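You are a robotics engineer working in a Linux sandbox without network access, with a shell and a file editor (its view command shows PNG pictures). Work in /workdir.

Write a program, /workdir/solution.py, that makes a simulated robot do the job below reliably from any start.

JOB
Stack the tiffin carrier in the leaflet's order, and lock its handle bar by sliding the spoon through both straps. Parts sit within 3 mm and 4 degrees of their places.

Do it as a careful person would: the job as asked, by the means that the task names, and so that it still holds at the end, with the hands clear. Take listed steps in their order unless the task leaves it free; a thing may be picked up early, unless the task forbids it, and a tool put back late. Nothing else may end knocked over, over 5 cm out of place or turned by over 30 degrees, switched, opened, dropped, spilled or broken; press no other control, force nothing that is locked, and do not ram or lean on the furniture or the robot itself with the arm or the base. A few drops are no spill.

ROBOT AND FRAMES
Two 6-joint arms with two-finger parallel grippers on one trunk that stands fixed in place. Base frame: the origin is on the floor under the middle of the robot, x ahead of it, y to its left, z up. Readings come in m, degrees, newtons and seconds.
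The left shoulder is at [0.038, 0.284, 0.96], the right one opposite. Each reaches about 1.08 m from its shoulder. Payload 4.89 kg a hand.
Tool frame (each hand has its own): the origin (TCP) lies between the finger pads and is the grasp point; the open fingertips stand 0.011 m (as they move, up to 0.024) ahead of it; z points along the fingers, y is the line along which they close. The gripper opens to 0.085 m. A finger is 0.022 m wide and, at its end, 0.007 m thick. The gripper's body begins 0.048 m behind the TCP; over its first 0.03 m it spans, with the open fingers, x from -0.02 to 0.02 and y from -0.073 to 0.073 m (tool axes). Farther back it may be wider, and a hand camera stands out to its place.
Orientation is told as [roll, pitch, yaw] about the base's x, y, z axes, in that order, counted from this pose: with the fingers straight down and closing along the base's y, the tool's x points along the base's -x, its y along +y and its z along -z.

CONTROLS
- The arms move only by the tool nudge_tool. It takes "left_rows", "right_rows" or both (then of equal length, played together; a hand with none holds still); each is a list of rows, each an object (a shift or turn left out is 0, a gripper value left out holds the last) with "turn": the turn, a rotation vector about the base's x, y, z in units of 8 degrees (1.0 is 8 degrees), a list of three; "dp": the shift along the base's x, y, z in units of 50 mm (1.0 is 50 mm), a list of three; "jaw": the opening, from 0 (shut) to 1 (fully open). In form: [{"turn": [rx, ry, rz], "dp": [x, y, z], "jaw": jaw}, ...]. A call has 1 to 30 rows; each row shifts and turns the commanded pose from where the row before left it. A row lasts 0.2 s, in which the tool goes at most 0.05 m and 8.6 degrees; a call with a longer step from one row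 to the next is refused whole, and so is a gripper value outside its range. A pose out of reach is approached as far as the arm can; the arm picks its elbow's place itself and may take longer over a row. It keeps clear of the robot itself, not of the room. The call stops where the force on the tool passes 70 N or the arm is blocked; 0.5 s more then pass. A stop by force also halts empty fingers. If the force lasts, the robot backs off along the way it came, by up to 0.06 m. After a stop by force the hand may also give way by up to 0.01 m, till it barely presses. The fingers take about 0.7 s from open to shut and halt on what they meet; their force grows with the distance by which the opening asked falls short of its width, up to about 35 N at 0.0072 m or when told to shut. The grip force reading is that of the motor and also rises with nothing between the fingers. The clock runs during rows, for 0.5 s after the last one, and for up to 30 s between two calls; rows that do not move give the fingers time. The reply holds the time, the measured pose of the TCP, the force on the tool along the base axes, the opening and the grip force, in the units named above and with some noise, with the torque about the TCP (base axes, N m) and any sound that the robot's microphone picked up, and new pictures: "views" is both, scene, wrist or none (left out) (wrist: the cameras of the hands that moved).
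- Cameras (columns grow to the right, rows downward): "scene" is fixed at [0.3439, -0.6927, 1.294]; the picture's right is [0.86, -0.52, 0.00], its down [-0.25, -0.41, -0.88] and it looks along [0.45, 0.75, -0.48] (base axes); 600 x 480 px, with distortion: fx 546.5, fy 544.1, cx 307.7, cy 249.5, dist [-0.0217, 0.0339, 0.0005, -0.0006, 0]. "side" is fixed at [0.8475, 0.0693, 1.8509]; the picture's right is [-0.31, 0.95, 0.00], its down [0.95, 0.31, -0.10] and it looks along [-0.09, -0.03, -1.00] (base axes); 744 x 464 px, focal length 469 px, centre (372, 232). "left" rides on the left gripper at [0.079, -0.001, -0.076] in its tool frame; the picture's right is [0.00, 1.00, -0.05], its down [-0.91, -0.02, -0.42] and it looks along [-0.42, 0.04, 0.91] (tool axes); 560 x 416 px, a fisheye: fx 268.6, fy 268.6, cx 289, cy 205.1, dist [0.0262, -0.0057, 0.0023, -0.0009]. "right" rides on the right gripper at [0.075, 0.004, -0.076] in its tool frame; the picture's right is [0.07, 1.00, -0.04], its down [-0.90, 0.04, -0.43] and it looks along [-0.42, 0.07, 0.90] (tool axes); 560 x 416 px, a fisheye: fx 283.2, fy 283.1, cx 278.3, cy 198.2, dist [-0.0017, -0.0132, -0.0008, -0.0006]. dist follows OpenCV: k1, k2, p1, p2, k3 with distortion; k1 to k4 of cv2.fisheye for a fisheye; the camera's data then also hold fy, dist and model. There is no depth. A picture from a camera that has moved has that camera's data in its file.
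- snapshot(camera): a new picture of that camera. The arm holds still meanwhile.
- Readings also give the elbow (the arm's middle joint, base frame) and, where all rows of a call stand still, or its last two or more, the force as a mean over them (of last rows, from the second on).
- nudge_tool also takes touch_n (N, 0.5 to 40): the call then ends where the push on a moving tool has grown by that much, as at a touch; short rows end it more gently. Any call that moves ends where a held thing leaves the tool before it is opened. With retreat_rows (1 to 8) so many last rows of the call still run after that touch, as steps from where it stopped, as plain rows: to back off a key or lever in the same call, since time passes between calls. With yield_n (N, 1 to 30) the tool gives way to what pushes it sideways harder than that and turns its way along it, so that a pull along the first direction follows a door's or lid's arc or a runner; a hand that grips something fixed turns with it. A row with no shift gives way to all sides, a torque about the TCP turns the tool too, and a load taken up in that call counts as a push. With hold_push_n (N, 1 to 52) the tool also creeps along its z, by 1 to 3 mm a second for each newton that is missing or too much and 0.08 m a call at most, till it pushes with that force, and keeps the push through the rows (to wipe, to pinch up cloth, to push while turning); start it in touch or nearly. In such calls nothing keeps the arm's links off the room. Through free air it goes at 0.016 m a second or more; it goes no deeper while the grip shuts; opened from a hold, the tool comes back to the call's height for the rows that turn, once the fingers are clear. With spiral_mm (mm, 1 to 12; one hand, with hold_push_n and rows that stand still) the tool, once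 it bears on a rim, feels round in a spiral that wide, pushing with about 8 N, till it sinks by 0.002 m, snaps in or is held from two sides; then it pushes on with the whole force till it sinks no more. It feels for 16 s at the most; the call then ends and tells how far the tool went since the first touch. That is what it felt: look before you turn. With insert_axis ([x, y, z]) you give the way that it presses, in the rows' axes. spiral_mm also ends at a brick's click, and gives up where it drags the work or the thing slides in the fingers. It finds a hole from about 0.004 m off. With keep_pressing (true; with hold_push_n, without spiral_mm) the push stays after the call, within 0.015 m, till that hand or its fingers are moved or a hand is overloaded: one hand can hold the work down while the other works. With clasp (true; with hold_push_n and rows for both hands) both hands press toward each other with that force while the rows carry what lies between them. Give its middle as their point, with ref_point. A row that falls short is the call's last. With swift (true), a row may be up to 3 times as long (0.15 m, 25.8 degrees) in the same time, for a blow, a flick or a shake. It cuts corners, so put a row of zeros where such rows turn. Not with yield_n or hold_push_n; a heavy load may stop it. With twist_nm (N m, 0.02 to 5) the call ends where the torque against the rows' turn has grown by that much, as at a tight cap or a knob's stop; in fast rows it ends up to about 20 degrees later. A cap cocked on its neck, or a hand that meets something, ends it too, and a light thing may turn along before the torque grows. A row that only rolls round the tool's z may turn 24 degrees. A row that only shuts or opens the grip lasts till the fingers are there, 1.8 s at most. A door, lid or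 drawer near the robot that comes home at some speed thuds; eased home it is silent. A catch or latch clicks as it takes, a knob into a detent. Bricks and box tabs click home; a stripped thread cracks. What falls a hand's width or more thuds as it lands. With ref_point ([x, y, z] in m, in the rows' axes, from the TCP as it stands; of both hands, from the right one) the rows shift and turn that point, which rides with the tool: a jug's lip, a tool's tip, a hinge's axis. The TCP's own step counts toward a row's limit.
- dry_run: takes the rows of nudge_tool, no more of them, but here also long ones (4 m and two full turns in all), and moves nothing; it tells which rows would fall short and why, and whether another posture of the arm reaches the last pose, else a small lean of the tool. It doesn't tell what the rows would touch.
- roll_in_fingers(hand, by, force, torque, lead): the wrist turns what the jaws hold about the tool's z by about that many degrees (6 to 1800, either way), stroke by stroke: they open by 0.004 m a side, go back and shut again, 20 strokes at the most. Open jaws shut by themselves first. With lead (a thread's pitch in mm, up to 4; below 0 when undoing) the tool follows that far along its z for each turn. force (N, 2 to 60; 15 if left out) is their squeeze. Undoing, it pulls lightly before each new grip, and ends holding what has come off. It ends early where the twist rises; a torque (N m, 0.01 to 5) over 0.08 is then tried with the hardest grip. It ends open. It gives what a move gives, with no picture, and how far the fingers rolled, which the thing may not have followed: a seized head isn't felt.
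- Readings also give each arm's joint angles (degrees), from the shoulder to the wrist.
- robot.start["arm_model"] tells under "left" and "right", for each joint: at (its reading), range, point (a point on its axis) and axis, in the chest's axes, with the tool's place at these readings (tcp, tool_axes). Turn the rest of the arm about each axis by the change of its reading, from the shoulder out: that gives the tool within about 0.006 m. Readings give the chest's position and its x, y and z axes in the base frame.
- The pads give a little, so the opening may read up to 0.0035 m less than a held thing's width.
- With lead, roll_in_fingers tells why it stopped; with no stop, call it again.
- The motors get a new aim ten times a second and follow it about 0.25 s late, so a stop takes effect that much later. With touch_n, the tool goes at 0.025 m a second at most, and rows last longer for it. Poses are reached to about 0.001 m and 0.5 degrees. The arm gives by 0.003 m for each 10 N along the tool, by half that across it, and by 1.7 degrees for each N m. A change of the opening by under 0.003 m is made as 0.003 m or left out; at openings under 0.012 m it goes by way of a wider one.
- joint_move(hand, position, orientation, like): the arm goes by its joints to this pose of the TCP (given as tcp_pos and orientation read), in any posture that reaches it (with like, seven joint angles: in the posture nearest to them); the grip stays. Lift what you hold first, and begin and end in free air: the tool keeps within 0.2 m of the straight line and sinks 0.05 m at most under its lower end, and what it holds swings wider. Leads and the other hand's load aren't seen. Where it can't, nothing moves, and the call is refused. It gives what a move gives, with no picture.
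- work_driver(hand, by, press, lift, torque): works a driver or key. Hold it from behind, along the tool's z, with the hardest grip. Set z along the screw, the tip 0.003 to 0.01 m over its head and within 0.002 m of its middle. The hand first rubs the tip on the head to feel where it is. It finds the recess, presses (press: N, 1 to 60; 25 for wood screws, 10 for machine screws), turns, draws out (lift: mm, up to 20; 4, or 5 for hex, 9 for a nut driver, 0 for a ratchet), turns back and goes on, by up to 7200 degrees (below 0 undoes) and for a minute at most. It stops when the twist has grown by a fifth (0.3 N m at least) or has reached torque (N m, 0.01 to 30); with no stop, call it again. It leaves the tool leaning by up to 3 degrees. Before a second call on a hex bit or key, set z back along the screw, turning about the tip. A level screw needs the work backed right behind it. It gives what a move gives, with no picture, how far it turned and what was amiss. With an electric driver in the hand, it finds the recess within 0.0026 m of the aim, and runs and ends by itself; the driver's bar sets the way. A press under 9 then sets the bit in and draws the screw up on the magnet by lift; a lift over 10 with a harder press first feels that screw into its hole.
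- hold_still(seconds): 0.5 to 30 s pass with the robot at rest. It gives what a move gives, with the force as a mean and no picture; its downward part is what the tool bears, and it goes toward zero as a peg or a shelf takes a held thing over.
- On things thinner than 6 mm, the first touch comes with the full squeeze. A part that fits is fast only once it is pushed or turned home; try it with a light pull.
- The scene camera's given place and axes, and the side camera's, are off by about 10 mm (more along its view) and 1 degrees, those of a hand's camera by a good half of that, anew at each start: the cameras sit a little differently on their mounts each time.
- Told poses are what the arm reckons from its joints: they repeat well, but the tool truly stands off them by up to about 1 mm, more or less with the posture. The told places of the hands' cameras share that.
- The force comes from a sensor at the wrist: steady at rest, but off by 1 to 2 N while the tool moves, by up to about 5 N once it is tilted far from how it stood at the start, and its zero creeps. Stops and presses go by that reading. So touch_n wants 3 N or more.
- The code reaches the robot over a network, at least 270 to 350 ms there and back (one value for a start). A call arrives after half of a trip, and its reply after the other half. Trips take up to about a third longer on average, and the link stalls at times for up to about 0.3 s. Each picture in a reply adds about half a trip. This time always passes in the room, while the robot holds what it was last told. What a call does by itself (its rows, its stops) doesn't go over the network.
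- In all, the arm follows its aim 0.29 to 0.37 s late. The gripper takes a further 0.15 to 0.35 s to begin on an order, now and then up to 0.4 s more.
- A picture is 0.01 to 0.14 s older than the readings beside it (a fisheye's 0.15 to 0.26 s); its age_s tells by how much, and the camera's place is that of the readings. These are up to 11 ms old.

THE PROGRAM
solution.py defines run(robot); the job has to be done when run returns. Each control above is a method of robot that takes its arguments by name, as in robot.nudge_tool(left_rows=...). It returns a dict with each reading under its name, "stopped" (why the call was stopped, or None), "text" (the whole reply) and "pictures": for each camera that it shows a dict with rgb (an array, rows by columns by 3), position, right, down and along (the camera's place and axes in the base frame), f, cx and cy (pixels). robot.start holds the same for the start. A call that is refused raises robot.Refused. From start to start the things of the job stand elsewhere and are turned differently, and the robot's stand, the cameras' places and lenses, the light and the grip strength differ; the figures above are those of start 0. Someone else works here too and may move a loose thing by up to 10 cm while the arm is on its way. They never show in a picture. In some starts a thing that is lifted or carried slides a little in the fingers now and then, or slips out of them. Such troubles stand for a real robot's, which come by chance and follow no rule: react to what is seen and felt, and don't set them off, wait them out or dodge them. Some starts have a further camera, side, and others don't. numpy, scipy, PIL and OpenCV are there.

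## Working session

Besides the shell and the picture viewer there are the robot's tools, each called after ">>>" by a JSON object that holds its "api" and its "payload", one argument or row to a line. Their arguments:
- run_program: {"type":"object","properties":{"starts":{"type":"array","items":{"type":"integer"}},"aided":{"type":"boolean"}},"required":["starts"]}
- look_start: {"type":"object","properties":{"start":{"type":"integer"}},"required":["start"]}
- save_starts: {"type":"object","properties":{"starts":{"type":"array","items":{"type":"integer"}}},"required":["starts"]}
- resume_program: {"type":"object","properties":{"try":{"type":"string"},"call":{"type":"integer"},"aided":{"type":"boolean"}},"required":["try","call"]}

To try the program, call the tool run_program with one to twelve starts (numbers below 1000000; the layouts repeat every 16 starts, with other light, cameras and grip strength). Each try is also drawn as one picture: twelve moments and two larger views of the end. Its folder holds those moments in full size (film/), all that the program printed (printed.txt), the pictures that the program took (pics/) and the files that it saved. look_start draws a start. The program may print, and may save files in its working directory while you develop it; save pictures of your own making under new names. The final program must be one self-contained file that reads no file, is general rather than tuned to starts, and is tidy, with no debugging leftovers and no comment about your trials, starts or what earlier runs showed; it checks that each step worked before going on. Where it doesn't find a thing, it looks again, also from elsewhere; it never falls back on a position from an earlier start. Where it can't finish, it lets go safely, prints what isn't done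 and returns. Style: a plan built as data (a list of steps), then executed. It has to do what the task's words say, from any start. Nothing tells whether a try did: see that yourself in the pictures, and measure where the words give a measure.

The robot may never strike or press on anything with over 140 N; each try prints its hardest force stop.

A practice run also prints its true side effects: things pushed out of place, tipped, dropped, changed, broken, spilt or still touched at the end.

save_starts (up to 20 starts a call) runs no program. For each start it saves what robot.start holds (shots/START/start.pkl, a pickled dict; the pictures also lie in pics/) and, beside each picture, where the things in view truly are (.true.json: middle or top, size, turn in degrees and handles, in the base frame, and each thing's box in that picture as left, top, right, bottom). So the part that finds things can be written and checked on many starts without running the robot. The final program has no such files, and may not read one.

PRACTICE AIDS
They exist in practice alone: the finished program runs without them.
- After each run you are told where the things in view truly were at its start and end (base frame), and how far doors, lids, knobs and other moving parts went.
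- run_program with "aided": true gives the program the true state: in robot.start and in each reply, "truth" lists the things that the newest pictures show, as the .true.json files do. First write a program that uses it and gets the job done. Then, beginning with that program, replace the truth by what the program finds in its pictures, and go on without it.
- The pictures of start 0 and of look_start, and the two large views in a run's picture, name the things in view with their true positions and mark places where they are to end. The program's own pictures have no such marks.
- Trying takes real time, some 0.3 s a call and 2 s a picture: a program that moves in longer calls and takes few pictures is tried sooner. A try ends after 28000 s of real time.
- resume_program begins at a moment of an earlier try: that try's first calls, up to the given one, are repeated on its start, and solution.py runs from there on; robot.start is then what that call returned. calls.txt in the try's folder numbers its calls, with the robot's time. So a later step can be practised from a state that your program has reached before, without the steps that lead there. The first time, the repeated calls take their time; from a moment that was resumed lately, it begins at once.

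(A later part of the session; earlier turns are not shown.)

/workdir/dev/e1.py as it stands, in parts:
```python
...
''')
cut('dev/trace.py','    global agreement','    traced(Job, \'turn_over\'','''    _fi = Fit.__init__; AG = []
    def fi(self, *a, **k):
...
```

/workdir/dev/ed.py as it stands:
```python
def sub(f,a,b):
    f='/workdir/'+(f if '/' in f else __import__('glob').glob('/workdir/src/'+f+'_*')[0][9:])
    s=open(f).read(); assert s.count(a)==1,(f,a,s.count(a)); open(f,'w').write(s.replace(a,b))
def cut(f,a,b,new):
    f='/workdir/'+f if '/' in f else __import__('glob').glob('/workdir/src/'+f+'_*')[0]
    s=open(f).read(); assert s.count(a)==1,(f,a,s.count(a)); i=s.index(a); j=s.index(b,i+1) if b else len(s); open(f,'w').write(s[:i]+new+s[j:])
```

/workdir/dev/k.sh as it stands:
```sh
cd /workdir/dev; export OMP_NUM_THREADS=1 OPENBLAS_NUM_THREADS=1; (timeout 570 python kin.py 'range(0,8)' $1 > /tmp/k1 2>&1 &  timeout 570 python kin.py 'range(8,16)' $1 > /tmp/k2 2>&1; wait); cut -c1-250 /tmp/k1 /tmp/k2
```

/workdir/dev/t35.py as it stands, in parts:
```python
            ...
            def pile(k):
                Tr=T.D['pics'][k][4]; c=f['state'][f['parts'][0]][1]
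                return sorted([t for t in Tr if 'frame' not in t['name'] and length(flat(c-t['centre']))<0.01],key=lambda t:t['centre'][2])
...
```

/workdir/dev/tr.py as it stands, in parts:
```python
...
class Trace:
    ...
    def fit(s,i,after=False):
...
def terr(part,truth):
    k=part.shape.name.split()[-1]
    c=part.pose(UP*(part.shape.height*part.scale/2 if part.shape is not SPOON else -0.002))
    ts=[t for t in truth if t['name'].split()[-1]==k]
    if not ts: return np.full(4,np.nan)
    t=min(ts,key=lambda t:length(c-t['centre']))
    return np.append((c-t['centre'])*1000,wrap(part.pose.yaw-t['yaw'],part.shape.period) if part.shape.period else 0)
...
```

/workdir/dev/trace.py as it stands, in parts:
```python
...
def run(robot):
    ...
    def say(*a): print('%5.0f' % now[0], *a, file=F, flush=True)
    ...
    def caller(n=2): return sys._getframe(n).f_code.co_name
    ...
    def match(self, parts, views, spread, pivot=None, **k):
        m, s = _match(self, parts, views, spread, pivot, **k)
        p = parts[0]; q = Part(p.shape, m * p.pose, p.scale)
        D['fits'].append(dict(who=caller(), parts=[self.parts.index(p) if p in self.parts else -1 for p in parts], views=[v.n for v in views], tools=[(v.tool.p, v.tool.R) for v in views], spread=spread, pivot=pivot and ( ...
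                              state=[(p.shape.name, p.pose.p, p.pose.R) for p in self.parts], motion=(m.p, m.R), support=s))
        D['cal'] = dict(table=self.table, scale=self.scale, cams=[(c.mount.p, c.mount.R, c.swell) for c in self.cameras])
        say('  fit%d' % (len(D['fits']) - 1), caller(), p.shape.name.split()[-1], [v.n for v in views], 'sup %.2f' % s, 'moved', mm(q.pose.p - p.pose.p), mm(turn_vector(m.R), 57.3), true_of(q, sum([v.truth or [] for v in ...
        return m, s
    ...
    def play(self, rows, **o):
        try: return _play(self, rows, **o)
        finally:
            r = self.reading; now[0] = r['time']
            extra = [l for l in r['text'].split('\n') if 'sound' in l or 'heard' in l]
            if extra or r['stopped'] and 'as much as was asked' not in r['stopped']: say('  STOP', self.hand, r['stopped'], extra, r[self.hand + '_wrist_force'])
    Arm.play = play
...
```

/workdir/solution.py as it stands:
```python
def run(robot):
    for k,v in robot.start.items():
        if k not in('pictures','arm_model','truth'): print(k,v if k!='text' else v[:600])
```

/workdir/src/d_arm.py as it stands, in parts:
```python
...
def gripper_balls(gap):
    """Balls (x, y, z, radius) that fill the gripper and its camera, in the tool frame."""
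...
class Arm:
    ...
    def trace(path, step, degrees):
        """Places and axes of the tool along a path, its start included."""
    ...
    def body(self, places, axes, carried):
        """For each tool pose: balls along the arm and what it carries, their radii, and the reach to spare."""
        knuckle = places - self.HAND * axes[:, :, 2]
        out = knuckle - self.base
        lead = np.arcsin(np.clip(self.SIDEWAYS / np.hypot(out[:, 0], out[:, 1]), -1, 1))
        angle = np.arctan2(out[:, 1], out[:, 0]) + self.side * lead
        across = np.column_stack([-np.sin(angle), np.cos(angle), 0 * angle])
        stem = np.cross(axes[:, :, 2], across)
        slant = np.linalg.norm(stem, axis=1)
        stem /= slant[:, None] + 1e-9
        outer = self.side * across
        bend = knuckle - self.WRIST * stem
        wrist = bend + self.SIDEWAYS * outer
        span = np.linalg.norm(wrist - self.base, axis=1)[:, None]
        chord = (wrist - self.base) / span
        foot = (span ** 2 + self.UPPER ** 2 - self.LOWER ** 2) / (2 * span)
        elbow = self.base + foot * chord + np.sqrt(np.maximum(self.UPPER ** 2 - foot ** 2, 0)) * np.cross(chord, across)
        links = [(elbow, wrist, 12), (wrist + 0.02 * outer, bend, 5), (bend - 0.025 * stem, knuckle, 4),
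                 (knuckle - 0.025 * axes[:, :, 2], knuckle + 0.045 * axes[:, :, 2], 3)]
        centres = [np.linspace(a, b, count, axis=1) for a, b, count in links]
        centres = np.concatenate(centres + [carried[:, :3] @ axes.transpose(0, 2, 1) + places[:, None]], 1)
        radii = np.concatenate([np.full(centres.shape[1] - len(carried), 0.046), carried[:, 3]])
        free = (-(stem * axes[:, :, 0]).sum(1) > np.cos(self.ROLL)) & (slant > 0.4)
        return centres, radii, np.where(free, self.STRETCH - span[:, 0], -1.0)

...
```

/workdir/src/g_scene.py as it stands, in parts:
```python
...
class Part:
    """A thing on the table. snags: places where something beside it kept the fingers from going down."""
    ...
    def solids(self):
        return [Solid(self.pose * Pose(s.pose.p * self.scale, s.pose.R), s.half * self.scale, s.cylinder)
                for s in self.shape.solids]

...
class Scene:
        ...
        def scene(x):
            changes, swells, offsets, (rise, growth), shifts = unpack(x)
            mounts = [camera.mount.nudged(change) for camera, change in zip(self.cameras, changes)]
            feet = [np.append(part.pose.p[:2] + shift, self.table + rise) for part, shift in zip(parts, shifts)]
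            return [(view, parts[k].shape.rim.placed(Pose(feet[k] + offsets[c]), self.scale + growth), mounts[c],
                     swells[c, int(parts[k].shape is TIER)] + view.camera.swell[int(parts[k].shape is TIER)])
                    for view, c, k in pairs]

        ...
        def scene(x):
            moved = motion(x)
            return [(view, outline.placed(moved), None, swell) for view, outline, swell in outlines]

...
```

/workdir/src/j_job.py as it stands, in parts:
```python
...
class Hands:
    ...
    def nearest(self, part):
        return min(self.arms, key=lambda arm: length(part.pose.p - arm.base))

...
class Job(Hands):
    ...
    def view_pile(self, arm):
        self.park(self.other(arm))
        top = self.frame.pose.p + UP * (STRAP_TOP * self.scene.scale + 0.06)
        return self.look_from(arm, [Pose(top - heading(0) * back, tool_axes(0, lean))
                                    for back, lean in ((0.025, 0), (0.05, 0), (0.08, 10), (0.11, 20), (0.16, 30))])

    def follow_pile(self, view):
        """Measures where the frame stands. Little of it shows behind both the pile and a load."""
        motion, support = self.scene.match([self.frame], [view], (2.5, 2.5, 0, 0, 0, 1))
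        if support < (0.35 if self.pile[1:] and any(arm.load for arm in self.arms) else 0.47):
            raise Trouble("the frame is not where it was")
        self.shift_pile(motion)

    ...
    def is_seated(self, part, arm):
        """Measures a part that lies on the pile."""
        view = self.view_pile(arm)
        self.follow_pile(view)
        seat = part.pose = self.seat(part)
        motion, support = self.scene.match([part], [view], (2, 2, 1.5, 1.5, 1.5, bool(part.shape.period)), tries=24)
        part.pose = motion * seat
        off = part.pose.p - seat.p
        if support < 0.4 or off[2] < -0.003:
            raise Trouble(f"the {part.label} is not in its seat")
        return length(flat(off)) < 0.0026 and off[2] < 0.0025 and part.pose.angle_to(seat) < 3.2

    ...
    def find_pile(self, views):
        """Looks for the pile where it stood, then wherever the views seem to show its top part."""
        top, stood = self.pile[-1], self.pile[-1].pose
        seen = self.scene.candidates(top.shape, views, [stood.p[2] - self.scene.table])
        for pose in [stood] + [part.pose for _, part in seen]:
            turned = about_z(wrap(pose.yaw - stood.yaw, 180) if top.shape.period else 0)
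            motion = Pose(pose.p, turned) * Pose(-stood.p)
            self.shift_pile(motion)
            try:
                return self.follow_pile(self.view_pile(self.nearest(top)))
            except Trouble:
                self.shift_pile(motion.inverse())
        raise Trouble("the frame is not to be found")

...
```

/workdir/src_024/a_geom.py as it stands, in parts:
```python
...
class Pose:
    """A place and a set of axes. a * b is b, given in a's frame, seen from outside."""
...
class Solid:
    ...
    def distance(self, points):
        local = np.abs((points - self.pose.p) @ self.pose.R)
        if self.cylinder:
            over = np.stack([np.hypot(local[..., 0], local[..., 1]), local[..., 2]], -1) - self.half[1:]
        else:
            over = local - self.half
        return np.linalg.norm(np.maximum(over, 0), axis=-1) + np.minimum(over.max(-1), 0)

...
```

View /workdir/dev/m1.png

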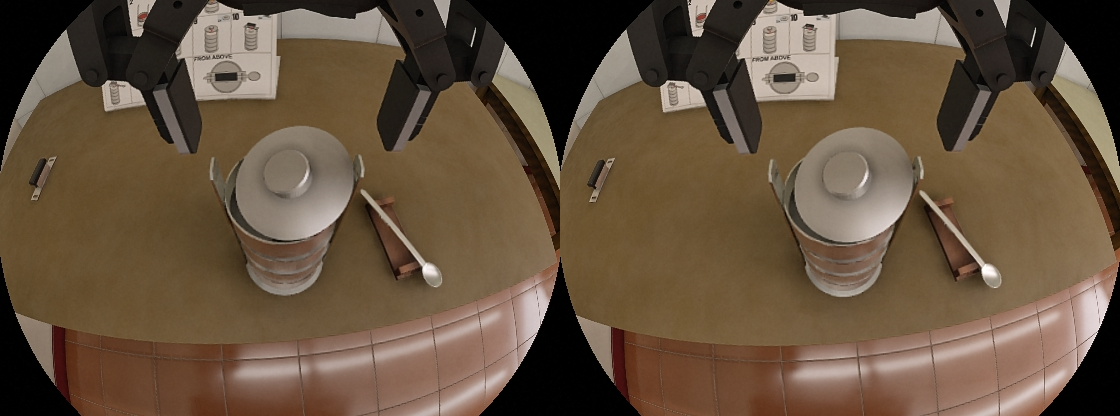

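>>> {"api": "resume_program", "payload": {
  "try": "030_start279",
  "call": 345
}}

```text
start 279: the program ran to its end; ended at 833 s after 0 calls; force stops 0; side effects: tiffin bar is still touched; tiffin spoon is still touched; picture: runs/031_start279/film.png
truly, at the start (base frame, m): tiffin carrier frame middle [0.724, -0.031, 0.846], turned 99.0 degrees; tomato rice tier middle [0.728, 0.123, 0.767], turned -17.0 degrees; divider plate middle [0.858, 0.046, 0.75], turned 97.0 degrees; lemon rice tier middle [0.691, 0.31, 0.767], turned -108.0 degrees; divider plate middle [0.899, 0.224, 0.75], turned 42.0 degrees; green beans tier middle [0.667, -0.276, 0.767], turned 103.0 degrees; divider plate middle [0.89, -0.076, 0.75], turned -37.0 degrees; curd rice tier middle [0.758, -0.18, 0.767], turned 0.0 degrees; tiffin carrier lid middle [0.925, -0.204, 0.757], turned 11.0 degrees; handle bar middle [0.769, 0.439, 0.762], turned -80.0 degrees; locking spoon middle [0.73, -0.396, 0.766], turned -162.0 degrees
truly, at the end (base frame, m): tiffin carrier frame middle [0.724, -0.031, 0.846], turned 99.0 degrees; tomato rice tier middle [0.726, -0.032, 0.77], turned -24.0 degrees; divider plate middle [0.726, -0.032, 0.789], turned 91.0 degrees; lemon rice tier middle [0.726, -0.032, 0.808], turned -174.0 degrees; divider plate middle [0.725, -0.031, 0.866], turned 6.0 degrees; green beans tier middle [0.725, -0.031, 0.847], turned -172.0 degrees; divider plate middle [0.726, -0.031, 0.828], turned 2.0 degrees; curd rice tier middle [0.725, -0.03, 0.886], turned 83.0 degrees; tiffin carrier lid middle [0.725, -0.03, 0.914], turned 81.0 degrees; handle bar middle [0.725, -0.031, 0.944], turned -81.0 degrees; locking spoon middle [0.679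, -0.199, 0.755], turned 134.0 degrees; wooden spoon rest middle [0.732, -0.396, 0.755], turned -162.0 degrees
stopped None
text time: 832.5
left_tcp_pos: [0.6815, -0.2018, 0.7723]
left_orientation: [0.0, -0.7, -45.6]
left_wrist_force: [0.0, 0.4, 0.4]
left_wrist_torque: [-0.07, -0.01, 0.0]
left_finger_gap: 0.0089
left_gripper_force: 59.1
left_joint angles: [36.2, 67.0, 0.0, 39.8, 107.5, 89.9, -9.5]
left_elbow: [0.372, 0.183, 1.1259]
right_tcp_pos: [0.4795, -0.3602, 1.0809]
right_orientation: [0.3, 0.1, 0.1]
right_wrist_force: [-0.5, -0.1, -0.1]
right_wrist_torque: [0.02, -0.08, 0.0]
right_finger_gap: 0.0848
right_gripper_force: 0.0
right_joint angles: [-10.4, -11.5, 0.0, 109.4, 97.7, 89.8, -10.6]
right_elbow: [-0.022, -
time 832.5
left_tcp_pos [0.6815, -0.2018, 0.7723]
left_orientation [0.0, -0.7, -45.6]
left_wrist_force [0.0, 0.4, 0.4]
left_wrist_torque [-0.07, -0.01, 0.0]
left_finger_gap 0.0089
left_gripper_force 59.1
left_joint angles [36.2, 67.0, 0.0, 39.8, 107.5, 89.9, -9.5]
left_elbow [0.372, 0.183, 1.1259]
right_tcp_pos [0.4795, -0.3602, 1.0809]
right_orientation [0.3, 0.1, 0.1]
right_wrist_force [-0.5, -0.1, -0.1]
right_wrist_torque [0.02, -0.08, 0.0]
right_finger_gap 0.0848
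right_gripper_force 0.0
right_joint angles [-10.4, -11.5, 0.0, 109.4, 97.7, 89.8, -10.6]
right_elbow [-0.022, -0.398, 1.3762]
left joints allow a turn about the tool's z of [160.0, -180.0]
the left forearm leant on something, up to 33 N 
chest position [-0.0008, -0.0001, 0.9599]
chest axes [[1.0, 0.0, 0.001], [0.0, 1.0, 0.0], [-0.001, 0.0, 1.0]]
hardest press of base, trunk or arm so far 33 N
```

```bash
cd /workdir/dev; cat > t46.py <<'E'
from tr import *
T=Trace('030_start279'); P,V,f=T.fit(len(T.fits)-1); S=T.S; a=T.A['left']
pose=Pose([0.6815, -0.2018, 0.7723],Rotation.from_euler('xyz',[0,-.7,-45.6],degrees=True).as_matrix()@FINGERS_DOWN)
c,rad,spare=a.body(pose.p[None],pose.R[None],gripper_balls(0.009))
bar=S.all(BAR)[0]; print(bar.pose.p,spare)
d=np.min([s.distance(c)[0]-rad for p in S.parts if p.shape is not SPOON for s in p.solids()],0)
for k in range(24): print(k,c[0,k],'%.3f'%d[k])
E
python t46.py; ls ../runs/031_start279/film
```

```text
[ 0.726 -0.033  0.927] [0.037]
0 [0.375 0.189 1.127] 0.367
1 [0.403 0.169 1.117] 0.333
2 [0.43  0.149 1.106] 0.299
3 [0.458 0.129 1.096] 0.265
4 [0.485 0.109 1.086] 0.231
5 [0.513 0.088 1.075] 0.197
6 [0.54  0.068 1.065] 0.163
7 [0.568 0.048 1.055] 0.129
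8 [0.595 0.028 1.044] 0.097
9 [0.623 0.008 1.034] 0.066
10 [ 0.65  -0.012  1.023] 0.039
11 [ 0.678 -0.032  1.013] 0.016
12 [ 0.69  -0.016  1.013] 0.009
13 [ 0.667 -0.047  1.013] 0.024
14 [ 0.644 -0.078  1.013] 0.045
15 [ 0.622 -0.11   1.013] 0.072
16 [ 0.599 -0.141  1.013] 0.103
17 [ 0.579 -0.126  1.013] 0.114
18 [ 0.612 -0.15   1.013] 0.098
19 [ 0.646 -0.175  1.014] 0.090
20 [ 0.679 -0.2    1.014] 0.093
21 [ 0.679 -0.199  1.039] 0.107
22 [ 0.68  -0.2    1.004] 0.087
23 [ 0.68  -0.2    0.969] 0.071
00_0s.png
01_26s.png
02_74s.png
03_101s.png
04_136s.png
05_199s.png
06_250s.png
07_353s.png
08_442s.png
09_549s.png
10_756s.png
11_833s.png
```

View /workdir/runs/031_start279/film.png

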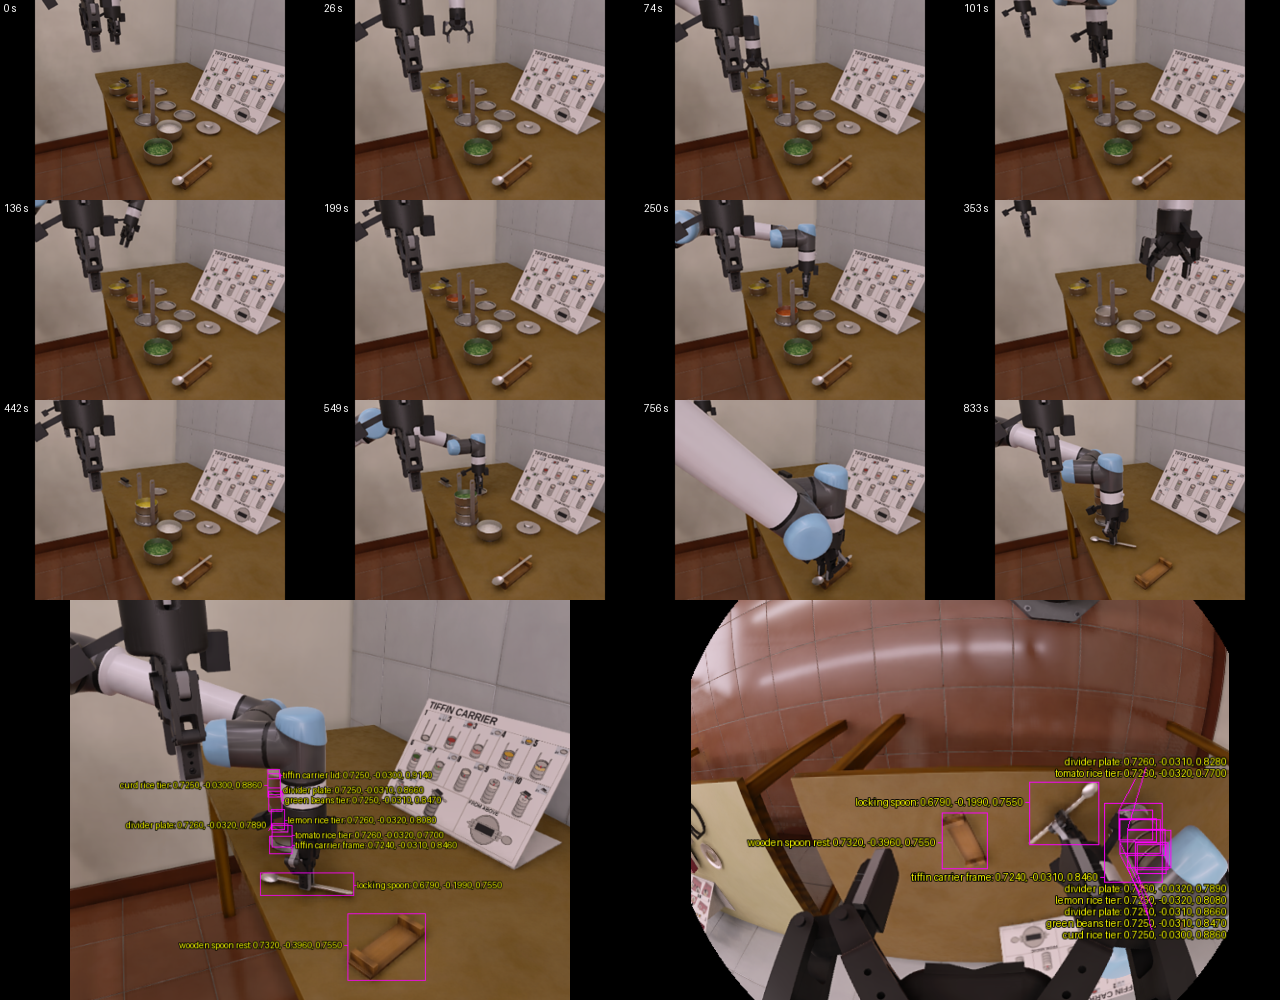

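```bash
cd /workdir/dev; cat > e4.py <<'E'
from ed import *
sub('d','''        links = [(elbow, wrist, 12), (wrist + 0.02 * outer, bend, 5), (bend - 0.025 * stem, knuckle, 4),
                 (knuckle - 0.025 * axes[:, :, 2], knuckle + 0.045 * axes[:, :, 2], 3)]
        centres = [np.linspace(a, b, count, axis=1) for a, b, count in links]
''','''        links = [(elbow, wrist, 12, 0.065), (wrist + 0.035 * outer, bend, 5, 0.062),
                 (bend - 0.03 * stem, knuckle, 4, 0.056),
                 (knuckle - 0.025 * axes[:, :, 2], knuckle + 0.045 * axes[:, :, 2], 3, 0.05)]
        centres = [np.linspace(a, b, count, axis=1) for a, b, count, _ in links]
''')
sub('d','np.concatenate([np.full(centres.shape[1] - len(carried), 0.046), carried[:, 3]])','np.concatenate([np.full(count, radius) for *_, count, radius in links] + [carried[:, 3]])')
sub('dev/trace.py',"            if extra or r['stopped']","            if any('leant' in k for k in r): say('  LEANT', caller(3), [(k, r[k]) for k in r if 'leant' in k or 'hardest' in k])\n            if extra or r['stopped']")
E
python e4.py; FLIP=1 sh k.sh | grep -v -e Warn -e "^  " | cut -c1-220
cat > t47.py <<'E'
from tr import *
import time
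T=Trace('030_start278')
for spread,tries in (((2,2,1.5,1.5,1.5,0),24),((6,6,5,10,10,0),100),((6,6,5,10,10,0),300),((8,8,6,12,12,0),200)):
    P,V,f=T.fit(60); p=P[0]; t=time.time()
    for k in range(2):
        m,s=T.S.match(P,V,spread if k==0 else (2,2,2,3,3,0),tries=tries if k==0 else 20); p.pose=m*p.pose
        print(spread,tries,'%.2f'%s,terr(p,V[0].truth),p.pose.R[:,2],p.pose.tilt,time.time()-t)
print([t for t in V[0].truth if 'lid' in t['name'] or 'curd' in t['name']])
E
python t47.py
```

```text
0 [0.75 0.07] fL tL^ dL^ tR^ dL^ tR^ dL^ tL^ lR8^ hL^ sR^ MEET [0.68 0.24 0.28] [ 0.42  0.91 -0.  ][ 0.9 -0.4  0. ]^ sL^ | 207 calls 477 s cpu 39
1 [0.76 0.05] tL fL tR^ dR^ tL^ dL^ tL^ dL^ tR^ lR^ hL^ sR^ MEET [ 0.68 -0.16  0.28] [-0.42  0.91 -0.  ][-0.9 -0.4 -0. ]^ sR^ | 212 calls 471 s cpu 46
2 [0.74 0.09] fLe tR^ dL^ tL^ dR^ tL^ dL^ tR^ lR^ hL^ sR^ MEET [ 0.68 -0.08  0.28] [-0.42  0.91 -0.  ][-0.9 -0.4 -0. ]^ sR^ | 207 calls 473 s cpu 40
3 [0.717 0.094] tL^ dL^ tR^ dR^ tL^ dL^ tL^ lR8^ hL24^ sR^ MEET [0.64 0.24 0.28] [ 0.42  0.91 -0.  ][-0. -0. -1.]^ sL^ | 195 calls 451 s cpu 41
4 [0.72 0.11] fL^ tR^ dL^ tL^ dL^ tL^ dR8^ tL^ lR^ hL^ sR^ MEET [0.64 0.24 0.28] [ 0.42  0.91 -0.  ][-0. -0. -1.]^ sL^ | 206 calls 475 s cpu 41
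5 [ 0.78 -0.04] fL8e tR^ dR^ tR^ dL^ tL^ dL^ tL^ lR^ hL^ sR^ MEET [ 0.68 -0.24  0.28] [-0.42  0.91 -0.  ][-0.9 -0.4 -0. ]^ sR^ | 205 calls 470 s cpu 39
6 [ 0.72 -0.1 ] fLe^ tR^ dR8 dR^ tL^ dL^ tR^ dL^ tL^ lR^ hL^ sR^ MEET [0.64 0.08 0.28] [ 0.42  0.91 -0.  ][-0. -0. -1.]^ sL^ | 221 calls 502 s cpu 42
7 [ 0.724 -0.031] tL^ dL^ tL^ dR^ tR^ dL^ tR^ lR^ hL^ sR^ MEET [ 0.64 -0.24  0.28] [-0.42  0.91 -0.  ][-0.9 -0.4 -0. ]^ sL^ | 196 calls 457 s cpu 42
8 [0.75 0.07] tL fL tR^ dR^ tL^ dL^ tR^ dL^ tL^ lR16^ hL^ sR^ MEET [ 0.68 -0.16  0.28] [-0.42  0.91 -0.  ][-0.9 -0.4 -0. ]^ sR^ | 217 calls 496 s cpu 51
9 [0.79 0.01] fL tL^ dR^ tL^ dL^ tL^ dL^ tR^ lR^ hL^ sR^ MEET [ 0.68 -0.08  0.28] [-0.42  0.91 -0.  ][-0.9 -0.4 -0. ]^ sR^ | 203 calls 461 s cpu 42
10 [0.79 0.01] fL16 tR^ dR^ tL^ dL^ tL^ dL^ tR^ lR^ hL^ sR^ MEET [0.68 0.24 0.28] [ 0.42  0.91 -0.  ][ 0.9 -0.4  0. ]^ sL^ | 206 calls 474 s cpu 40
11 [0.8 0. ] fRe tR^ dL^ tL^ dR^ tL^ dL8^ tR^ lR^ hL^ sR^ MEET [ 0.68 -0.08  0.28] [-0.42  0.91 -0.  ][-0.9 -0.4 -0. ]^ sR^ | 207 calls 481 s cpu 43
12 [ 0.74 -0.09] fR tL^ dR^ tR^ dL^ tR^ dL^ tL^ lR^ hL^ sR^ MEET [ 0.64 -0.16  0.28] [-0.42  0.91 -0.  ][-0.9 -0.4 -0. ]^ sL^ | 206 calls 467 s cpu 42
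13 [0.78 0.03] fLe tL^ dL^ tR^ dR16 dR^ tL^ dL^ tR^ sR^ lR^ hL^ sR^ MEET [0.68 0.24 0.28] [ 0.42  0.91 -0.  ][ 0.9 -0.4  0. ]^ sL^ | 229 calls 516 s cpu 42
14 [0.76 0.05] fL tR^ dR8 dR^ tL^ dL^ tL^ dL^ tR^ lR^ hL^ sR^ MEET [0.68 0.24 0.28] [ 0.42  0.91 -0.  ][ 0.9 -0.4  0. ]^ sL^ | 217 calls 489 s cpu 44
15 [0.8 0. ] fRe tR^ dL8 dL^ tR^ dL^ tR^ dR^ tL^ lR^ hL^ sR^ MEET [ 0.68 -0.16  0.28] [-0.42  0.91 -0.  ][-0.9 -0.4 -0. ]^ sR^ | 219 calls 490 s cpu 38
(2, 2, 1.5, 1.5, 1.5, 0) 24 0.48 [-2.513  4.312 -5.934  0.   ] [0.014 0.017 1.   ] 1.2776097693693 0.0812833309173584
(2, 2, 1.5, 1.5, 1.5, 0) 24 0.48 [-2.485  4.432 -5.738  0.   ] [0.014 0.029 0.999] 1.8310452286324377 0.14505600929260254
(6, 6, 5, 10, 10, 0) 100 0.96 [ 0.478 -0.357  1.094  0.   ] [-0.188  0.319  0.929] 21.727478909601263 0.3226487636566162
(6, 6, 5, 10, 10, 0) 100 0.95 [ 0.636 -0.443  0.917  0.   ] [-0.191  0.317  0.929] 21.720000812692 0.3823888301849365
(6, 6, 5, 10, 10, 0) 300 0.96 [ 0.505 -0.374  1.06   0.   ] [-0.188  0.318  0.929] 21.670382393200462 0.9218254089355469
(6, 6, 5, 10, 10, 0) 300 0.95 [ 0.318 -0.274  1.095  0.   ] [-0.193  0.323  0.926] 22.13080076376119 0.9795763492584229
(8, 8, 6, 12, 12, 0) 200 0.96 [ 0.464 -0.344  1.113  0.   ] [-0.188  0.319  0.929] 21.76537679593106 0.5959582328796387
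(8, 8, 6, 12, 12, 0) 200 0.95 [ 0.285 -0.257  1.13   0.   ] [-0.193  0.324  0.926] 22.149289513585536 0.651864767074585
[{'name': 'curd rice tier', 'centre': [0.714, -0.084, 0.881], 'size': [0.092, 0.092, 0.044], 'yaw': -89.0, 'tilt': 0, 'foot_top_z': [0.859, 0.903]}, {'name': 'tiffin carrier lid', 'centre': [0.716, -0.089, 0.915], 'size': [0.094, 0.094, 0.024], 'yaw': 178.0, 'tilt': 22, 'foot_top_z': [0.88, 0.951]}]
```

```bash
cd /workdir/dev; grep -n "0.065), (wrist" ../src/d_arm.py; cat > t48.py <<'E'
from tr import *
import os,collections
R=collections.defaultdict(list)
for r in sorted(glob.glob('/workdir/runs/02[1-38]*/trace.pkl')+glob.glob('/workdir/runs/030*/trace.pkl')):
    r=r.split('/')[-2]; T=Trace(r)
    for i,f in enumerate(T.fits):
        if f['who']!='is_seated': continue
        P,V,f=T.fit(i); p=P[0]
        m,s=T.S.match(P,V,(6,6,5,10,10,3*bool(p.shape.period)),tries=150); q=Part(p.shape,m*p.pose,p.scale)
        R[p.shape.name].append((round(s-f['support'],2),round(f['support'],2),r[:3]+r[9:],i,np.round(terr(q,V[0].truth)[:3],1).tolist(),round(q.pose.tilt)))
for k,v in R.items():
    print(k,len(v))
    for x in sorted(v,reverse=True)[:8]: print('  ',x)
E
timeout 570 python t48.py
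```

```text
97:        links = [(elbow, wrist, 12, 0.065), (wrist + 0.035 * outer, bend, 5, 0.062),
tier 218
   (0.27, 0.18, '022223', 52, [nan, nan, nan], 14)
   (0.25, 0.21, '022223', 55, [nan, nan, nan], 13)
   (0.25, 0.2, '022223', 58, [nan, nan, nan], 14)
   (0.21, 0.21, '022223', 61, [nan, nan, nan], 13)
   (0.05, 0.71, '023235', 12, [0.7, 0.2, -1.0], 4)
   (0.05, 0.7, '021143', 9, [-0.1, -1.0, -0.2], 4)
   (0.05, 0.69, '028264', 11, [0.1, 0.4, -1.1], 4)
   (0.05, 0.69, '028261', 9, [-0.6, 0.1, -0.4], 5)
divider plate 159
   (0.02, 0.83, '022219', 16, [0.7, 0.1, -1.6], 0)
   (0.02, 0.81, '022223', 19, [0.8, 0.3, -1.0], 0)
   (0.02, 0.8, '021147', 23, [1.0, -0.6, 0.0], 0)
   (0.01, 0.96, '030279', 33, [0.9, -1.1, 0.3], 0)
   (0.01, 0.94, '030270', 18, [0.1, 0.4, -0.2], 0)
   (0.01, 0.94, '028270', 18, [0.9, 0.3, -0.2], 0)
   (0.01, 0.93, '028257', 32, [0.6, -0.3, -1.3], 0)
   (0.01, 0.93, '022217', 44, [0.1, 0.1, 0.1], 0)
lid 52
   (0.48, 0.48, '030278', 60, [0.5, -0.4, 1.1], 22)
   (0.01, 0.96, '028264', 62, [0.3, 0.9, -0.7], 0)
   (0.01, 0.95, '028271', 62, [-0.1, -0.6, 0.1], 0)
   (0.01, 0.94, '030257', 62, [-0.0, 0.9, -0.1], 0)
   (0.01, 0.94, '023229', 58, [-0.5, 1.1, -0.9], 0)
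   (0.01, 0.94, '022221', 62, [-0.5, -0.3, 0.0], 0)
   (0.01, 0.92, '021109', 62, [-0.8, 0.9, 0.3], 0)
   (0.0, 0.98, '028265', 59, [-0.3, 0.1, -1.6], 0)
handle bar 51
   (0.04, 0.69, '023239', 69, [-1.5, 0.3, -0.4], 4)
   (0.03, 0.71, '022217', 64, [-1.3, 1.5, 0.4], 3)
   (0.03, 0.68, '021104', 66, [-1.4, 1.1, 1.1], 4)
   (0.02, 0.77, '023228', 64, [-2.3, 0.0, -0.4], 4)
   (0.02, 0.76, '021105', 69, [-1.6, 0.4, 0.1], 3)
   (0.02, 0.75, '022208', 64, [-1.8, -0.0, 1.0], 4)
   (0.02, 0.74, '028256', 71, [-0.5, 0.7, 0.7], 0)
   (0.02, 0.73, '021115', 62, [-2.2, 1.1, 0.4], 4)
```

```bash
cd /workdir/dev; cat > e5.py <<'E'
from ed import *
sub('j','''        """Measures a part that lies on the pile."""
        view = self.view_pile(arm)
        self.follow_pile(view)
        seat = part.pose = self.seat(part)
        motion, support = self.scene.match([part], [view], (2, 2, 1.5, 1.5, 1.5, bool(part.shape.period)), tries=24)
''','''        """Measures a part that lies on the pile. It counts as lying askew only where that fits much better."""
        view = self.view_pile(arm)
        self.follow_pile(view)
        seat = part.pose = self.seat(part)
        turns = bool(part.shape.period)
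        motion, support = self.scene.match([part], [view], (2, 2, 1.5, 1.5, 1.5, turns), tries=24)
        askew, rival = self.scene.match([part], [view], (6, 6, 5, 10, 10, 3 * turns), tries=200)
        if rival - 0.15 > support:
            motion, support = askew, rival - 0.15
''')
E
python e5.py; awk '$2>660 && $2<680' ../runs/030_start278/calls.txt; python mkresume.py 030_start278 59 9; cd ..; python -c "import solution"
```

```text
271 667.3 s nudge_tool
272 669.5 s nudge_tool
273 671.6 s nudge_tool
274 674.9 s nudge_tool
275 677.0 s nudge_tool
276 677.4 s snapshot
```

>>> {"api": "resume_program", "payload": {
  "try": "030_start278",
  "call": 274,
  "aided": true
}}

```text
start 278: the program ran to its end; ended at 922 s after 114 calls; force stops 0; side effects: none; picture: runs/032_start278/film.png
truly, at the start (base frame, m): tiffin carrier frame middle [0.915, 0.117, 0.842], turned 174.0 degrees; tomato rice tier middle [0.805, -0.029, 0.765], turned -135.0 degrees; divider plate middle [0.721, 0.289, 0.748], turned -86.0 degrees; lemon rice tier middle [0.661, 0.113, 0.765], turned 87.0 degrees; divider plate middle [0.89, 0.346, 0.748], turned -122.0 degrees; green beans tier middle [0.821, -0.428, 0.765], turned 48.0 degrees; divider plate middle [0.927, -0.082, 0.748], turned -107.0 degrees; curd rice tier middle [0.651, 0.469, 0.765], turned -22.0 degrees; tiffin carrier lid middle [0.907, -0.199, 0.755], turned 118.0 degrees; handle bar middle [0.883, 0.463, 0.76], turned -2.0 degrees; locking spoon middle [0.725, -0.246, 0.764], turned -148.0 degrees; wooden spoon rest middle [0.732, -0.243, 0.753], turned -166.0 degrees
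truly, at the end (base frame, m): tiffin carrier frame middle [0.71, -0.087, 0.842], turned 90.0 degrees; tomato rice tier middle [0.711, -0.087, 0.768], turned -29.0 degrees; divider plate middle [0.712, -0.087, 0.824], turned -117.0 degrees; lemon rice tier middle [0.711, -0.087, 0.806], turned 27.0 degrees; divider plate middle [0.713, -0.086, 0.862], turned -178.0 degrees; green beans tier middle [0.713, -0.086, 0.844], turned 141.0 degrees; divider plate middle [0.712, -0.087, 0.787], turned 177.0 degrees; curd rice tier middle [0.712, -0.085, 0.881], turned -90.0 degrees; tiffin carrier lid middle [0.711, -0.086, 0.909], turned 162.0 degrees; handle bar middle [0.711, -0.087, 0.938], turned -90.0 degrees; locking spoon middle [0.711, -0.101, 0.925], turned -90.0 degrees; wooden spoon rest middle [0.732, -0.243, 0.753], turned -166.0 degrees
The tiffin carrier is stacked and locked.
```

```bash
cd /workdir; grep -h -A1 "locate plate" runs/02[1-8]*/log.txt runs/030*/log.txt | grep lower | sed 's/.*lower//' | awk '{print $4,$1}' | tr -d ']' | sort -n | head -40 | tr '\n' ';'; echo; grep -A1 "locate plate" runs/030_start257/log.txt runs/028_start271/log.txt | cut -c1-140; cd dev; cat > e6.py <<'E'
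from ed import *
sub('j','''    def follow_pile(self, view):
        """Measures where the frame stands. Little of it shows behind both the pile and a load."""
        motion, support = self.scene.match([self.frame], [view], (2.5, 2.5, 0, 0, 0, 1))
''','''    def follow_pile(self, view, doubt=1):
        """Measures where the frame stands. Little of it shows behind both the pile and a load."""
        spread = np.multiply((2.5, 2.5, 0, 0, 0, 1), doubt)
        motion, support = self.scene.match([self.frame], [view], spread, tries=10 * doubt ** 2)
''')
sub('j','return self.follow_pile(self.view_pile(self.nearest(top)))','return self.follow_pile(self.view_pile(self.nearest(top)), doubt=3)')
E
python e6.py; cat > t49.py <<'E'
from tr import *
for r in sorted(glob.glob('/workdir/runs/028*/trace.pkl')+glob.glob('/workdir/runs/030*/trace.pkl')):
    r=r.split('/')[-2]; T=Trace(r); out=[]
    for i,f in enumerate(T.fits):
        if f['who']!='follow_pile' or T.D['pics'][f['views'][0]-1][0]!='overview': continue
        P,V,f=T.fit(i); p=P[0]
        m,s=T.S.match(P,V,(7.5,7.5,0,0,0,3),tries=90); q=Part(p.shape,m*p.pose,p.scale)
        out.append('%.2f>%.2f %s'%(f['support'],s,np.round(terr(q,V[0].truth)[[0,1,3]],1).tolist()))
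    print(r,*out[:5])
E
python t49.py
```

```text
-3.9 False;-3.6 False;-3.2 False;-1.9 True;-1.8 True;-1.7 True;-1.6 True;-1.5 True;-1.5 True;-1.5 True;-1.5 True;-1.4 True;-1.4 True;-1.3 True;-1.3 True;-1.2 True;-1.2 True;-1.1 True;-1.1 True;-1.1 True;-1.1 True;-1.1 True;-1.1 True;-1.0 True;-1.0 True;-1.0 True;-1.0 True;-1.0 True;-1.0 True;-1.0 True;-1.0 True;-1.0 True;-0.9 True;-0.9 True;-0.9 True;-0.9 True;-0.9 True;-0.9 True;-0.9 True;-0.9 True;
runs/030_start257/log.txt:  201   fit12 locate plate [26] sup 0.92 moved [0.3 0.4 0.0] [0.0 0.0 0.0] err [0.6 0.5 0.1] yaw 0.0 tilt 0.0/0
runs/030_start257/log.txt-  208   lower True [0.4 0.1 -0.4] F [0.3, -0.1, 1.1]
--
runs/030_start257/log.txt:  308   fit26 locate plate [36] sup 0.98 moved [-0.3 -0.3 0.0] [0.0 0.0 0.0] err [-0.5 -0.0 0.1] yaw 0.0 tilt 0.0/
runs/030_start257/log.txt-  315   lower False [-0.3 -0.1 -3.6] F [-1.1, -0.5, 1.6]
--
runs/030_start257/log.txt:  396   fit28 locate plate [50] sup 0.98 moved [-0.3 0.3 0.0] [0.0 0.0 0.0] err [-0.3 -0.2 0.1] yaw 0.0 tilt 0.0/0
runs/030_start257/log.txt-  403   lower True [-0.1 0.0 -0.6] F [-1.1, 0.0, 2.0]
--
runs/030_start257/log.txt:  488   fit42 locate plate [60] sup 0.98 moved [0.2 0.7 0.0] [0.0 0.0 0.0] err [0.2 0.2 0.1] yaw 0.0 tilt 0.0/0
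runs/030_start257/log.txt-  495   lower True [0.1 0.1 -0.7] F [-0.7, -0.4, 1.7]
--
runs/028_start271/log.txt:  189   fit10 locate plate [24] sup 0.96 moved [0.5 0.2 0.0] [0.0 0.0 0.0] err [0.8 -0.4 -0.5] yaw 0.0 tilt 0.0/0
runs/028_start271/log.txt-  197   lower False [0.0 -0.7 -3.2] F [0.0, -0.2, 2.1]
--
runs/028_start271/log.txt:  288   fit12 locate plate [38] sup 0.96 moved [0.4 0.3 0.0] [0.0 0.0 0.0] err [-0.1 0.3 -0.5] yaw 0.0 tilt 0.0/0
runs/028_start271/log.txt-  296   lower True [0.4 0.4 -1.0] F [0.5, -0.2, 0.9]
--
runs/028_start271/log.txt:  313   fit13 locate plate [39] sup 0.96 moved [-0.8 -0.1 0.0] [0.0 0.0 0.0] err [0.2 -0.1 -0.5] yaw 0.0 tilt 0.0/
runs/028_start271/log.txt-  313 take divider plate left lean0 
runs/028_start271/log.txt:  316   fit14 locate plate [40] sup 0.97 moved [0.1 -0.2 0.0] [0.0 0.0 0.0] err [0.3 -0.3 -0.5] yaw 0.0 tilt 0.0/0
runs/028_start271/log.txt-  323   lower True [-0.2 0.0 -0.7] F [-0.2, -0.2, 0.3]
--
runs/028_start271/log.txt:  429   fit28 locate plate [50] sup 0.97 moved [0.9 0.9 0.0] [0.0 0.0 0.0] err [-0.1 0.4 -0.5] yaw 0.0 tilt 0.0/0
runs/028_start271/log.txt-  436   lower True [0.3 -0.4 -0.4] F [-0.2, -0.5, 0.7]
--
runs/028_start271/log.txt:  536   fit42 locate plate [60] sup 0.98 moved [-0.6 0.0 0.0] [0.0 0.0 0.0] err [-0.1 -0.5 -0.5] yaw 0.0 tilt 0.0/
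runs/028_start271/log.txt-  543   lower True [-0.4 0.5 -0.0] F [0.3, 0.8, 1.5]
028_start243 0.73>0.79 [0.7, 0.8, -0.3] 0.77>0.82 [0.4, 0.5, -0.3] 0.71>0.79 [0.4, 0.6, -0.4] 0.68>0.79 [0.5, 0.3, -0.4]
028_start256 0.75>0.79 [-0.3, 1.1, 0.0] 0.72>0.76 [-0.0, 1.2, 0.1] 0.70>0.73 [-0.1, 1.2, 0.0] 0.73>0.77 [-0.1, 1.2, 0.6] 0.76>0.79 [0.2, 1.4, 0.4]
028_start257 0.79>0.80 [0.6, 0.3, 0.4]
028_start260 0.80>0.82 [-0.0, -0.1, -0.6] 0.79>0.78 [-0.0, -0.1, -0.6] 0.76>0.79 [0.3, -0.1, -0.5] 0.78>0.80 [-0.1, -0.1, -0.7]
028_start261 0.69>0.75 [0.1, 0.5, -0.1] 0.60>0.64 [-0.2, -0.4, 0.9] 0.63>0.67 [-0.3, -0.7, 0.5]
028_start264 0.72>0.78 [0.2, -0.3, -0.6] 0.69>0.77 [0.7, -0.5, -0.4] 0.70>0.76 [0.4, -0.5, 0.5]
028_start265 0.68>0.69 [0.8, -0.2, 0.2] 0.68>0.70 [1.3, -1.0, 0.5]
028_start268 0.78>0.77 [1.4, -0.7, 0.7] 0.82>0.84 [1.3, -0.5, 0.3]
028_start270 0.61>0.73 [0.1, 0.5, -0.6] 0.62>0.73 [-0.3, 0.5, -0.4]
028_start271 0.72>0.77 [0.6, -0.1, 0.4] 0.66>0.77 [0.7, 0.1, 0.6] 0.62>0.75 [0.7, 0.1, 0.3]
030_start257 0.80>0.80 [-0.1, 0.4, -0.4] 0.78>0.78 [-0.3, 0.0, -0.1] 0.79>0.79 [-0.1, -0.0, -0.2]
030_start270 0.67>0.72 [0.3, -0.0, 0.1] 0.65>0.70 [0.5, 0.4, 0.0]
030_start274 0.73>0.74 [0.5, 0.1, -0.5] 0.72>0.73 [0.7, 0.0, -0.4] 0.74>0.73 [-0.0, 0.1, -0.6]
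030_start278 0.72>0.73 [1.3, -0.2, -0.4] 0.71>0.74 [1.5, -0.4, 3.1] 0.73>0.73 [1.3, -0.1, 0.1] 0.72>0.72 [0.9, -0.3, 0.1] 0.74>0.72 [0.9, -0.4, 0.5]
030_start279 0.81>0.81 [1.6, -1.7, -0.0] 0.78>0.79 [1.3, -1.9, -0.2]
030_start283 0.80>0.80 [0.1, -0.8, -0.3] 0.78>0.79 [0.5, -0.7, -0.0] 0.82>0.82 [0.5, -0.5, -0.2]
030_start284 0.65>0.76 [0.2, 0.5, -0.2] 0.66>0.78 [0.4, 0.4, -0.4] 0.36>0.77 [1.0, -0.1, -0.1] 0.35>0.78 [0.9, -0.1, -0.1] 0.33>0.78 [0.9, -0.2, -0.1]
```

```bash
cd /workdir/dev; cat > t50.py <<'E'
from tr import *
import collections
T=Trace('030_start257')
for i in (36,37): print([x['centre'] for x in T.D['pics'][i][4] if 'plate' in x['name']])
R=collections.defaultdict(list)
for r in sorted(glob.glob('/workdir/runs/028*/trace.pkl')+glob.glob('/workdir/runs/030*/trace.pkl'))[int(sys.argv[1])::2]:
    r=r.split('/')[-2]; T=Trace(r)
    for i,f in enumerate(T.fits):
        if f['who']!='follow_pile' or f['support']<0.37: continue
        P,V,f=T.fit(i); p=P[0]
        for sp,tr_ in (((2.5,2.5,0,0,0,1),10),((2.5,2.5,0,0,0,1),30),((2.5,2.5,0,0,0,2),30),((2.5,2.5,0,0,0,3),30)):
            m,s=T.S.match(P,V,sp,tries=tr_); q=Part(p.shape,m*p.pose,p.scale)
            R[V[0].who,sp[-1],tr_].append([*terr(q,V[0].truth)[[0,1,3]],s])
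for k,v in sorted(R.items()):
    v=np.array(v); print(k,len(v),'rms',np.sqrt(np.nanmean(v[:,:3]**2,0)),'max',np.nanmax(abs(v[:,:3]),0),'sup %.2f %.2f'%(v[:,3].mean(),v[:,3].min()))
E
export OMP_NUM_THREADS=1; (timeout 570 python t50.py 0 > /tmp/a & timeout 570 python t50.py 1 >/tmp/b; wait); cat /tmp/a /tmp/b
```

```text
[[0.849, 0.237, 0.753], [0.89, 0.359, 0.753], [0.761, 0.052, 0.792]]
[[0.917, 0.233, 0.753], [0.89, 0.359, 0.753], [0.761, 0.052, 0.792]]
('insert', 1, 10) 83 rms [0.82  0.637 0.637] max [2.278 1.621 1.928] sup 0.76 0.58
('insert', 1, 30) 83 rms [0.832 0.653 0.622] max [2.206 1.662 1.964] sup 0.76 0.57
('insert', 2, 30) 83 rms [0.815 0.633 0.68 ] max [2.266 1.659 2.197] sup 0.76 0.57
('insert', 3, 30) 83 rms [0.811 0.631 0.743] max [2.187 1.605 2.343] sup 0.76 0.57
('look_from', 1, 10) 161 rms [0.759 0.665 0.521] max [1.865 1.899 1.85 ] sup 0.76 0.61
('look_from', 1, 30) 161 rms [0.782 0.687 0.514] max [1.861 1.908 1.687] sup 0.76 0.61
('look_from', 2, 30) 161 rms [0.785 0.684 0.486] max [1.857 1.902 1.366] sup 0.76 0.62
('look_from', 3, 30) 161 rms [0.787 0.688 0.508] max [1.861 1.907 1.385] sup 0.76 0.62
[[0.849, 0.237, 0.753], [0.89, 0.359, 0.753], [0.761, 0.052, 0.792]]
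[[0.917, 0.233, 0.753], [0.89, 0.359, 0.753], [0.761, 0.052, 0.792]]
('insert', 1, 10) 100 rms [0.612 0.922 0.382] max [3.268 2.629 1.05 ] sup 0.79 0.63
('insert', 1, 30) 100 rms [0.527 0.884 0.409] max [1.554 2.205 1.492] sup 0.79 0.61
('insert', 2, 30) 100 rms [0.605 0.924 0.508] max [3.116 2.581 1.938] sup 0.79 0.63
('insert', 3, 30) 100 rms [0.524 0.917 0.567] max [1.529 2.269 2.344] sup 0.79 0.63
('look_from', 1, 10) 153 rms [0.655 0.601 0.424] max [1.65  1.423 1.11 ] sup 0.78 0.68
('look_from', 1, 30) 153 rms [0.656 0.6   0.426] max [1.614 1.464 1.292] sup 0.78 0.68
('look_from', 2, 30) 153 rms [0.65  0.602 0.464] max [1.536 1.475 2.962] sup 0.78 0.68
('look_from', 3, 30) 153 rms [0.65  0.602 0.475] max [1.515 1.484 3.163] sup 0.78 0.68
```

```bash
cd /workdir; (cat src/*.py dev/trace.py; echo "FORCE_FLIP = 1") > solution.py; python -c "import solution"; awk 'length>120' src/*.py; cd dev; sh k.sh '[1,5]' | grep -c . ; grep -h -e FAIL -e REACH /tmp/k1 /tmp/k2 | cut -c1-250; wc -l /tmp/k1 /tmp/k2
```

```text
32
  16 /tmp/k1
  16 /tmp/k2
  32 total
```

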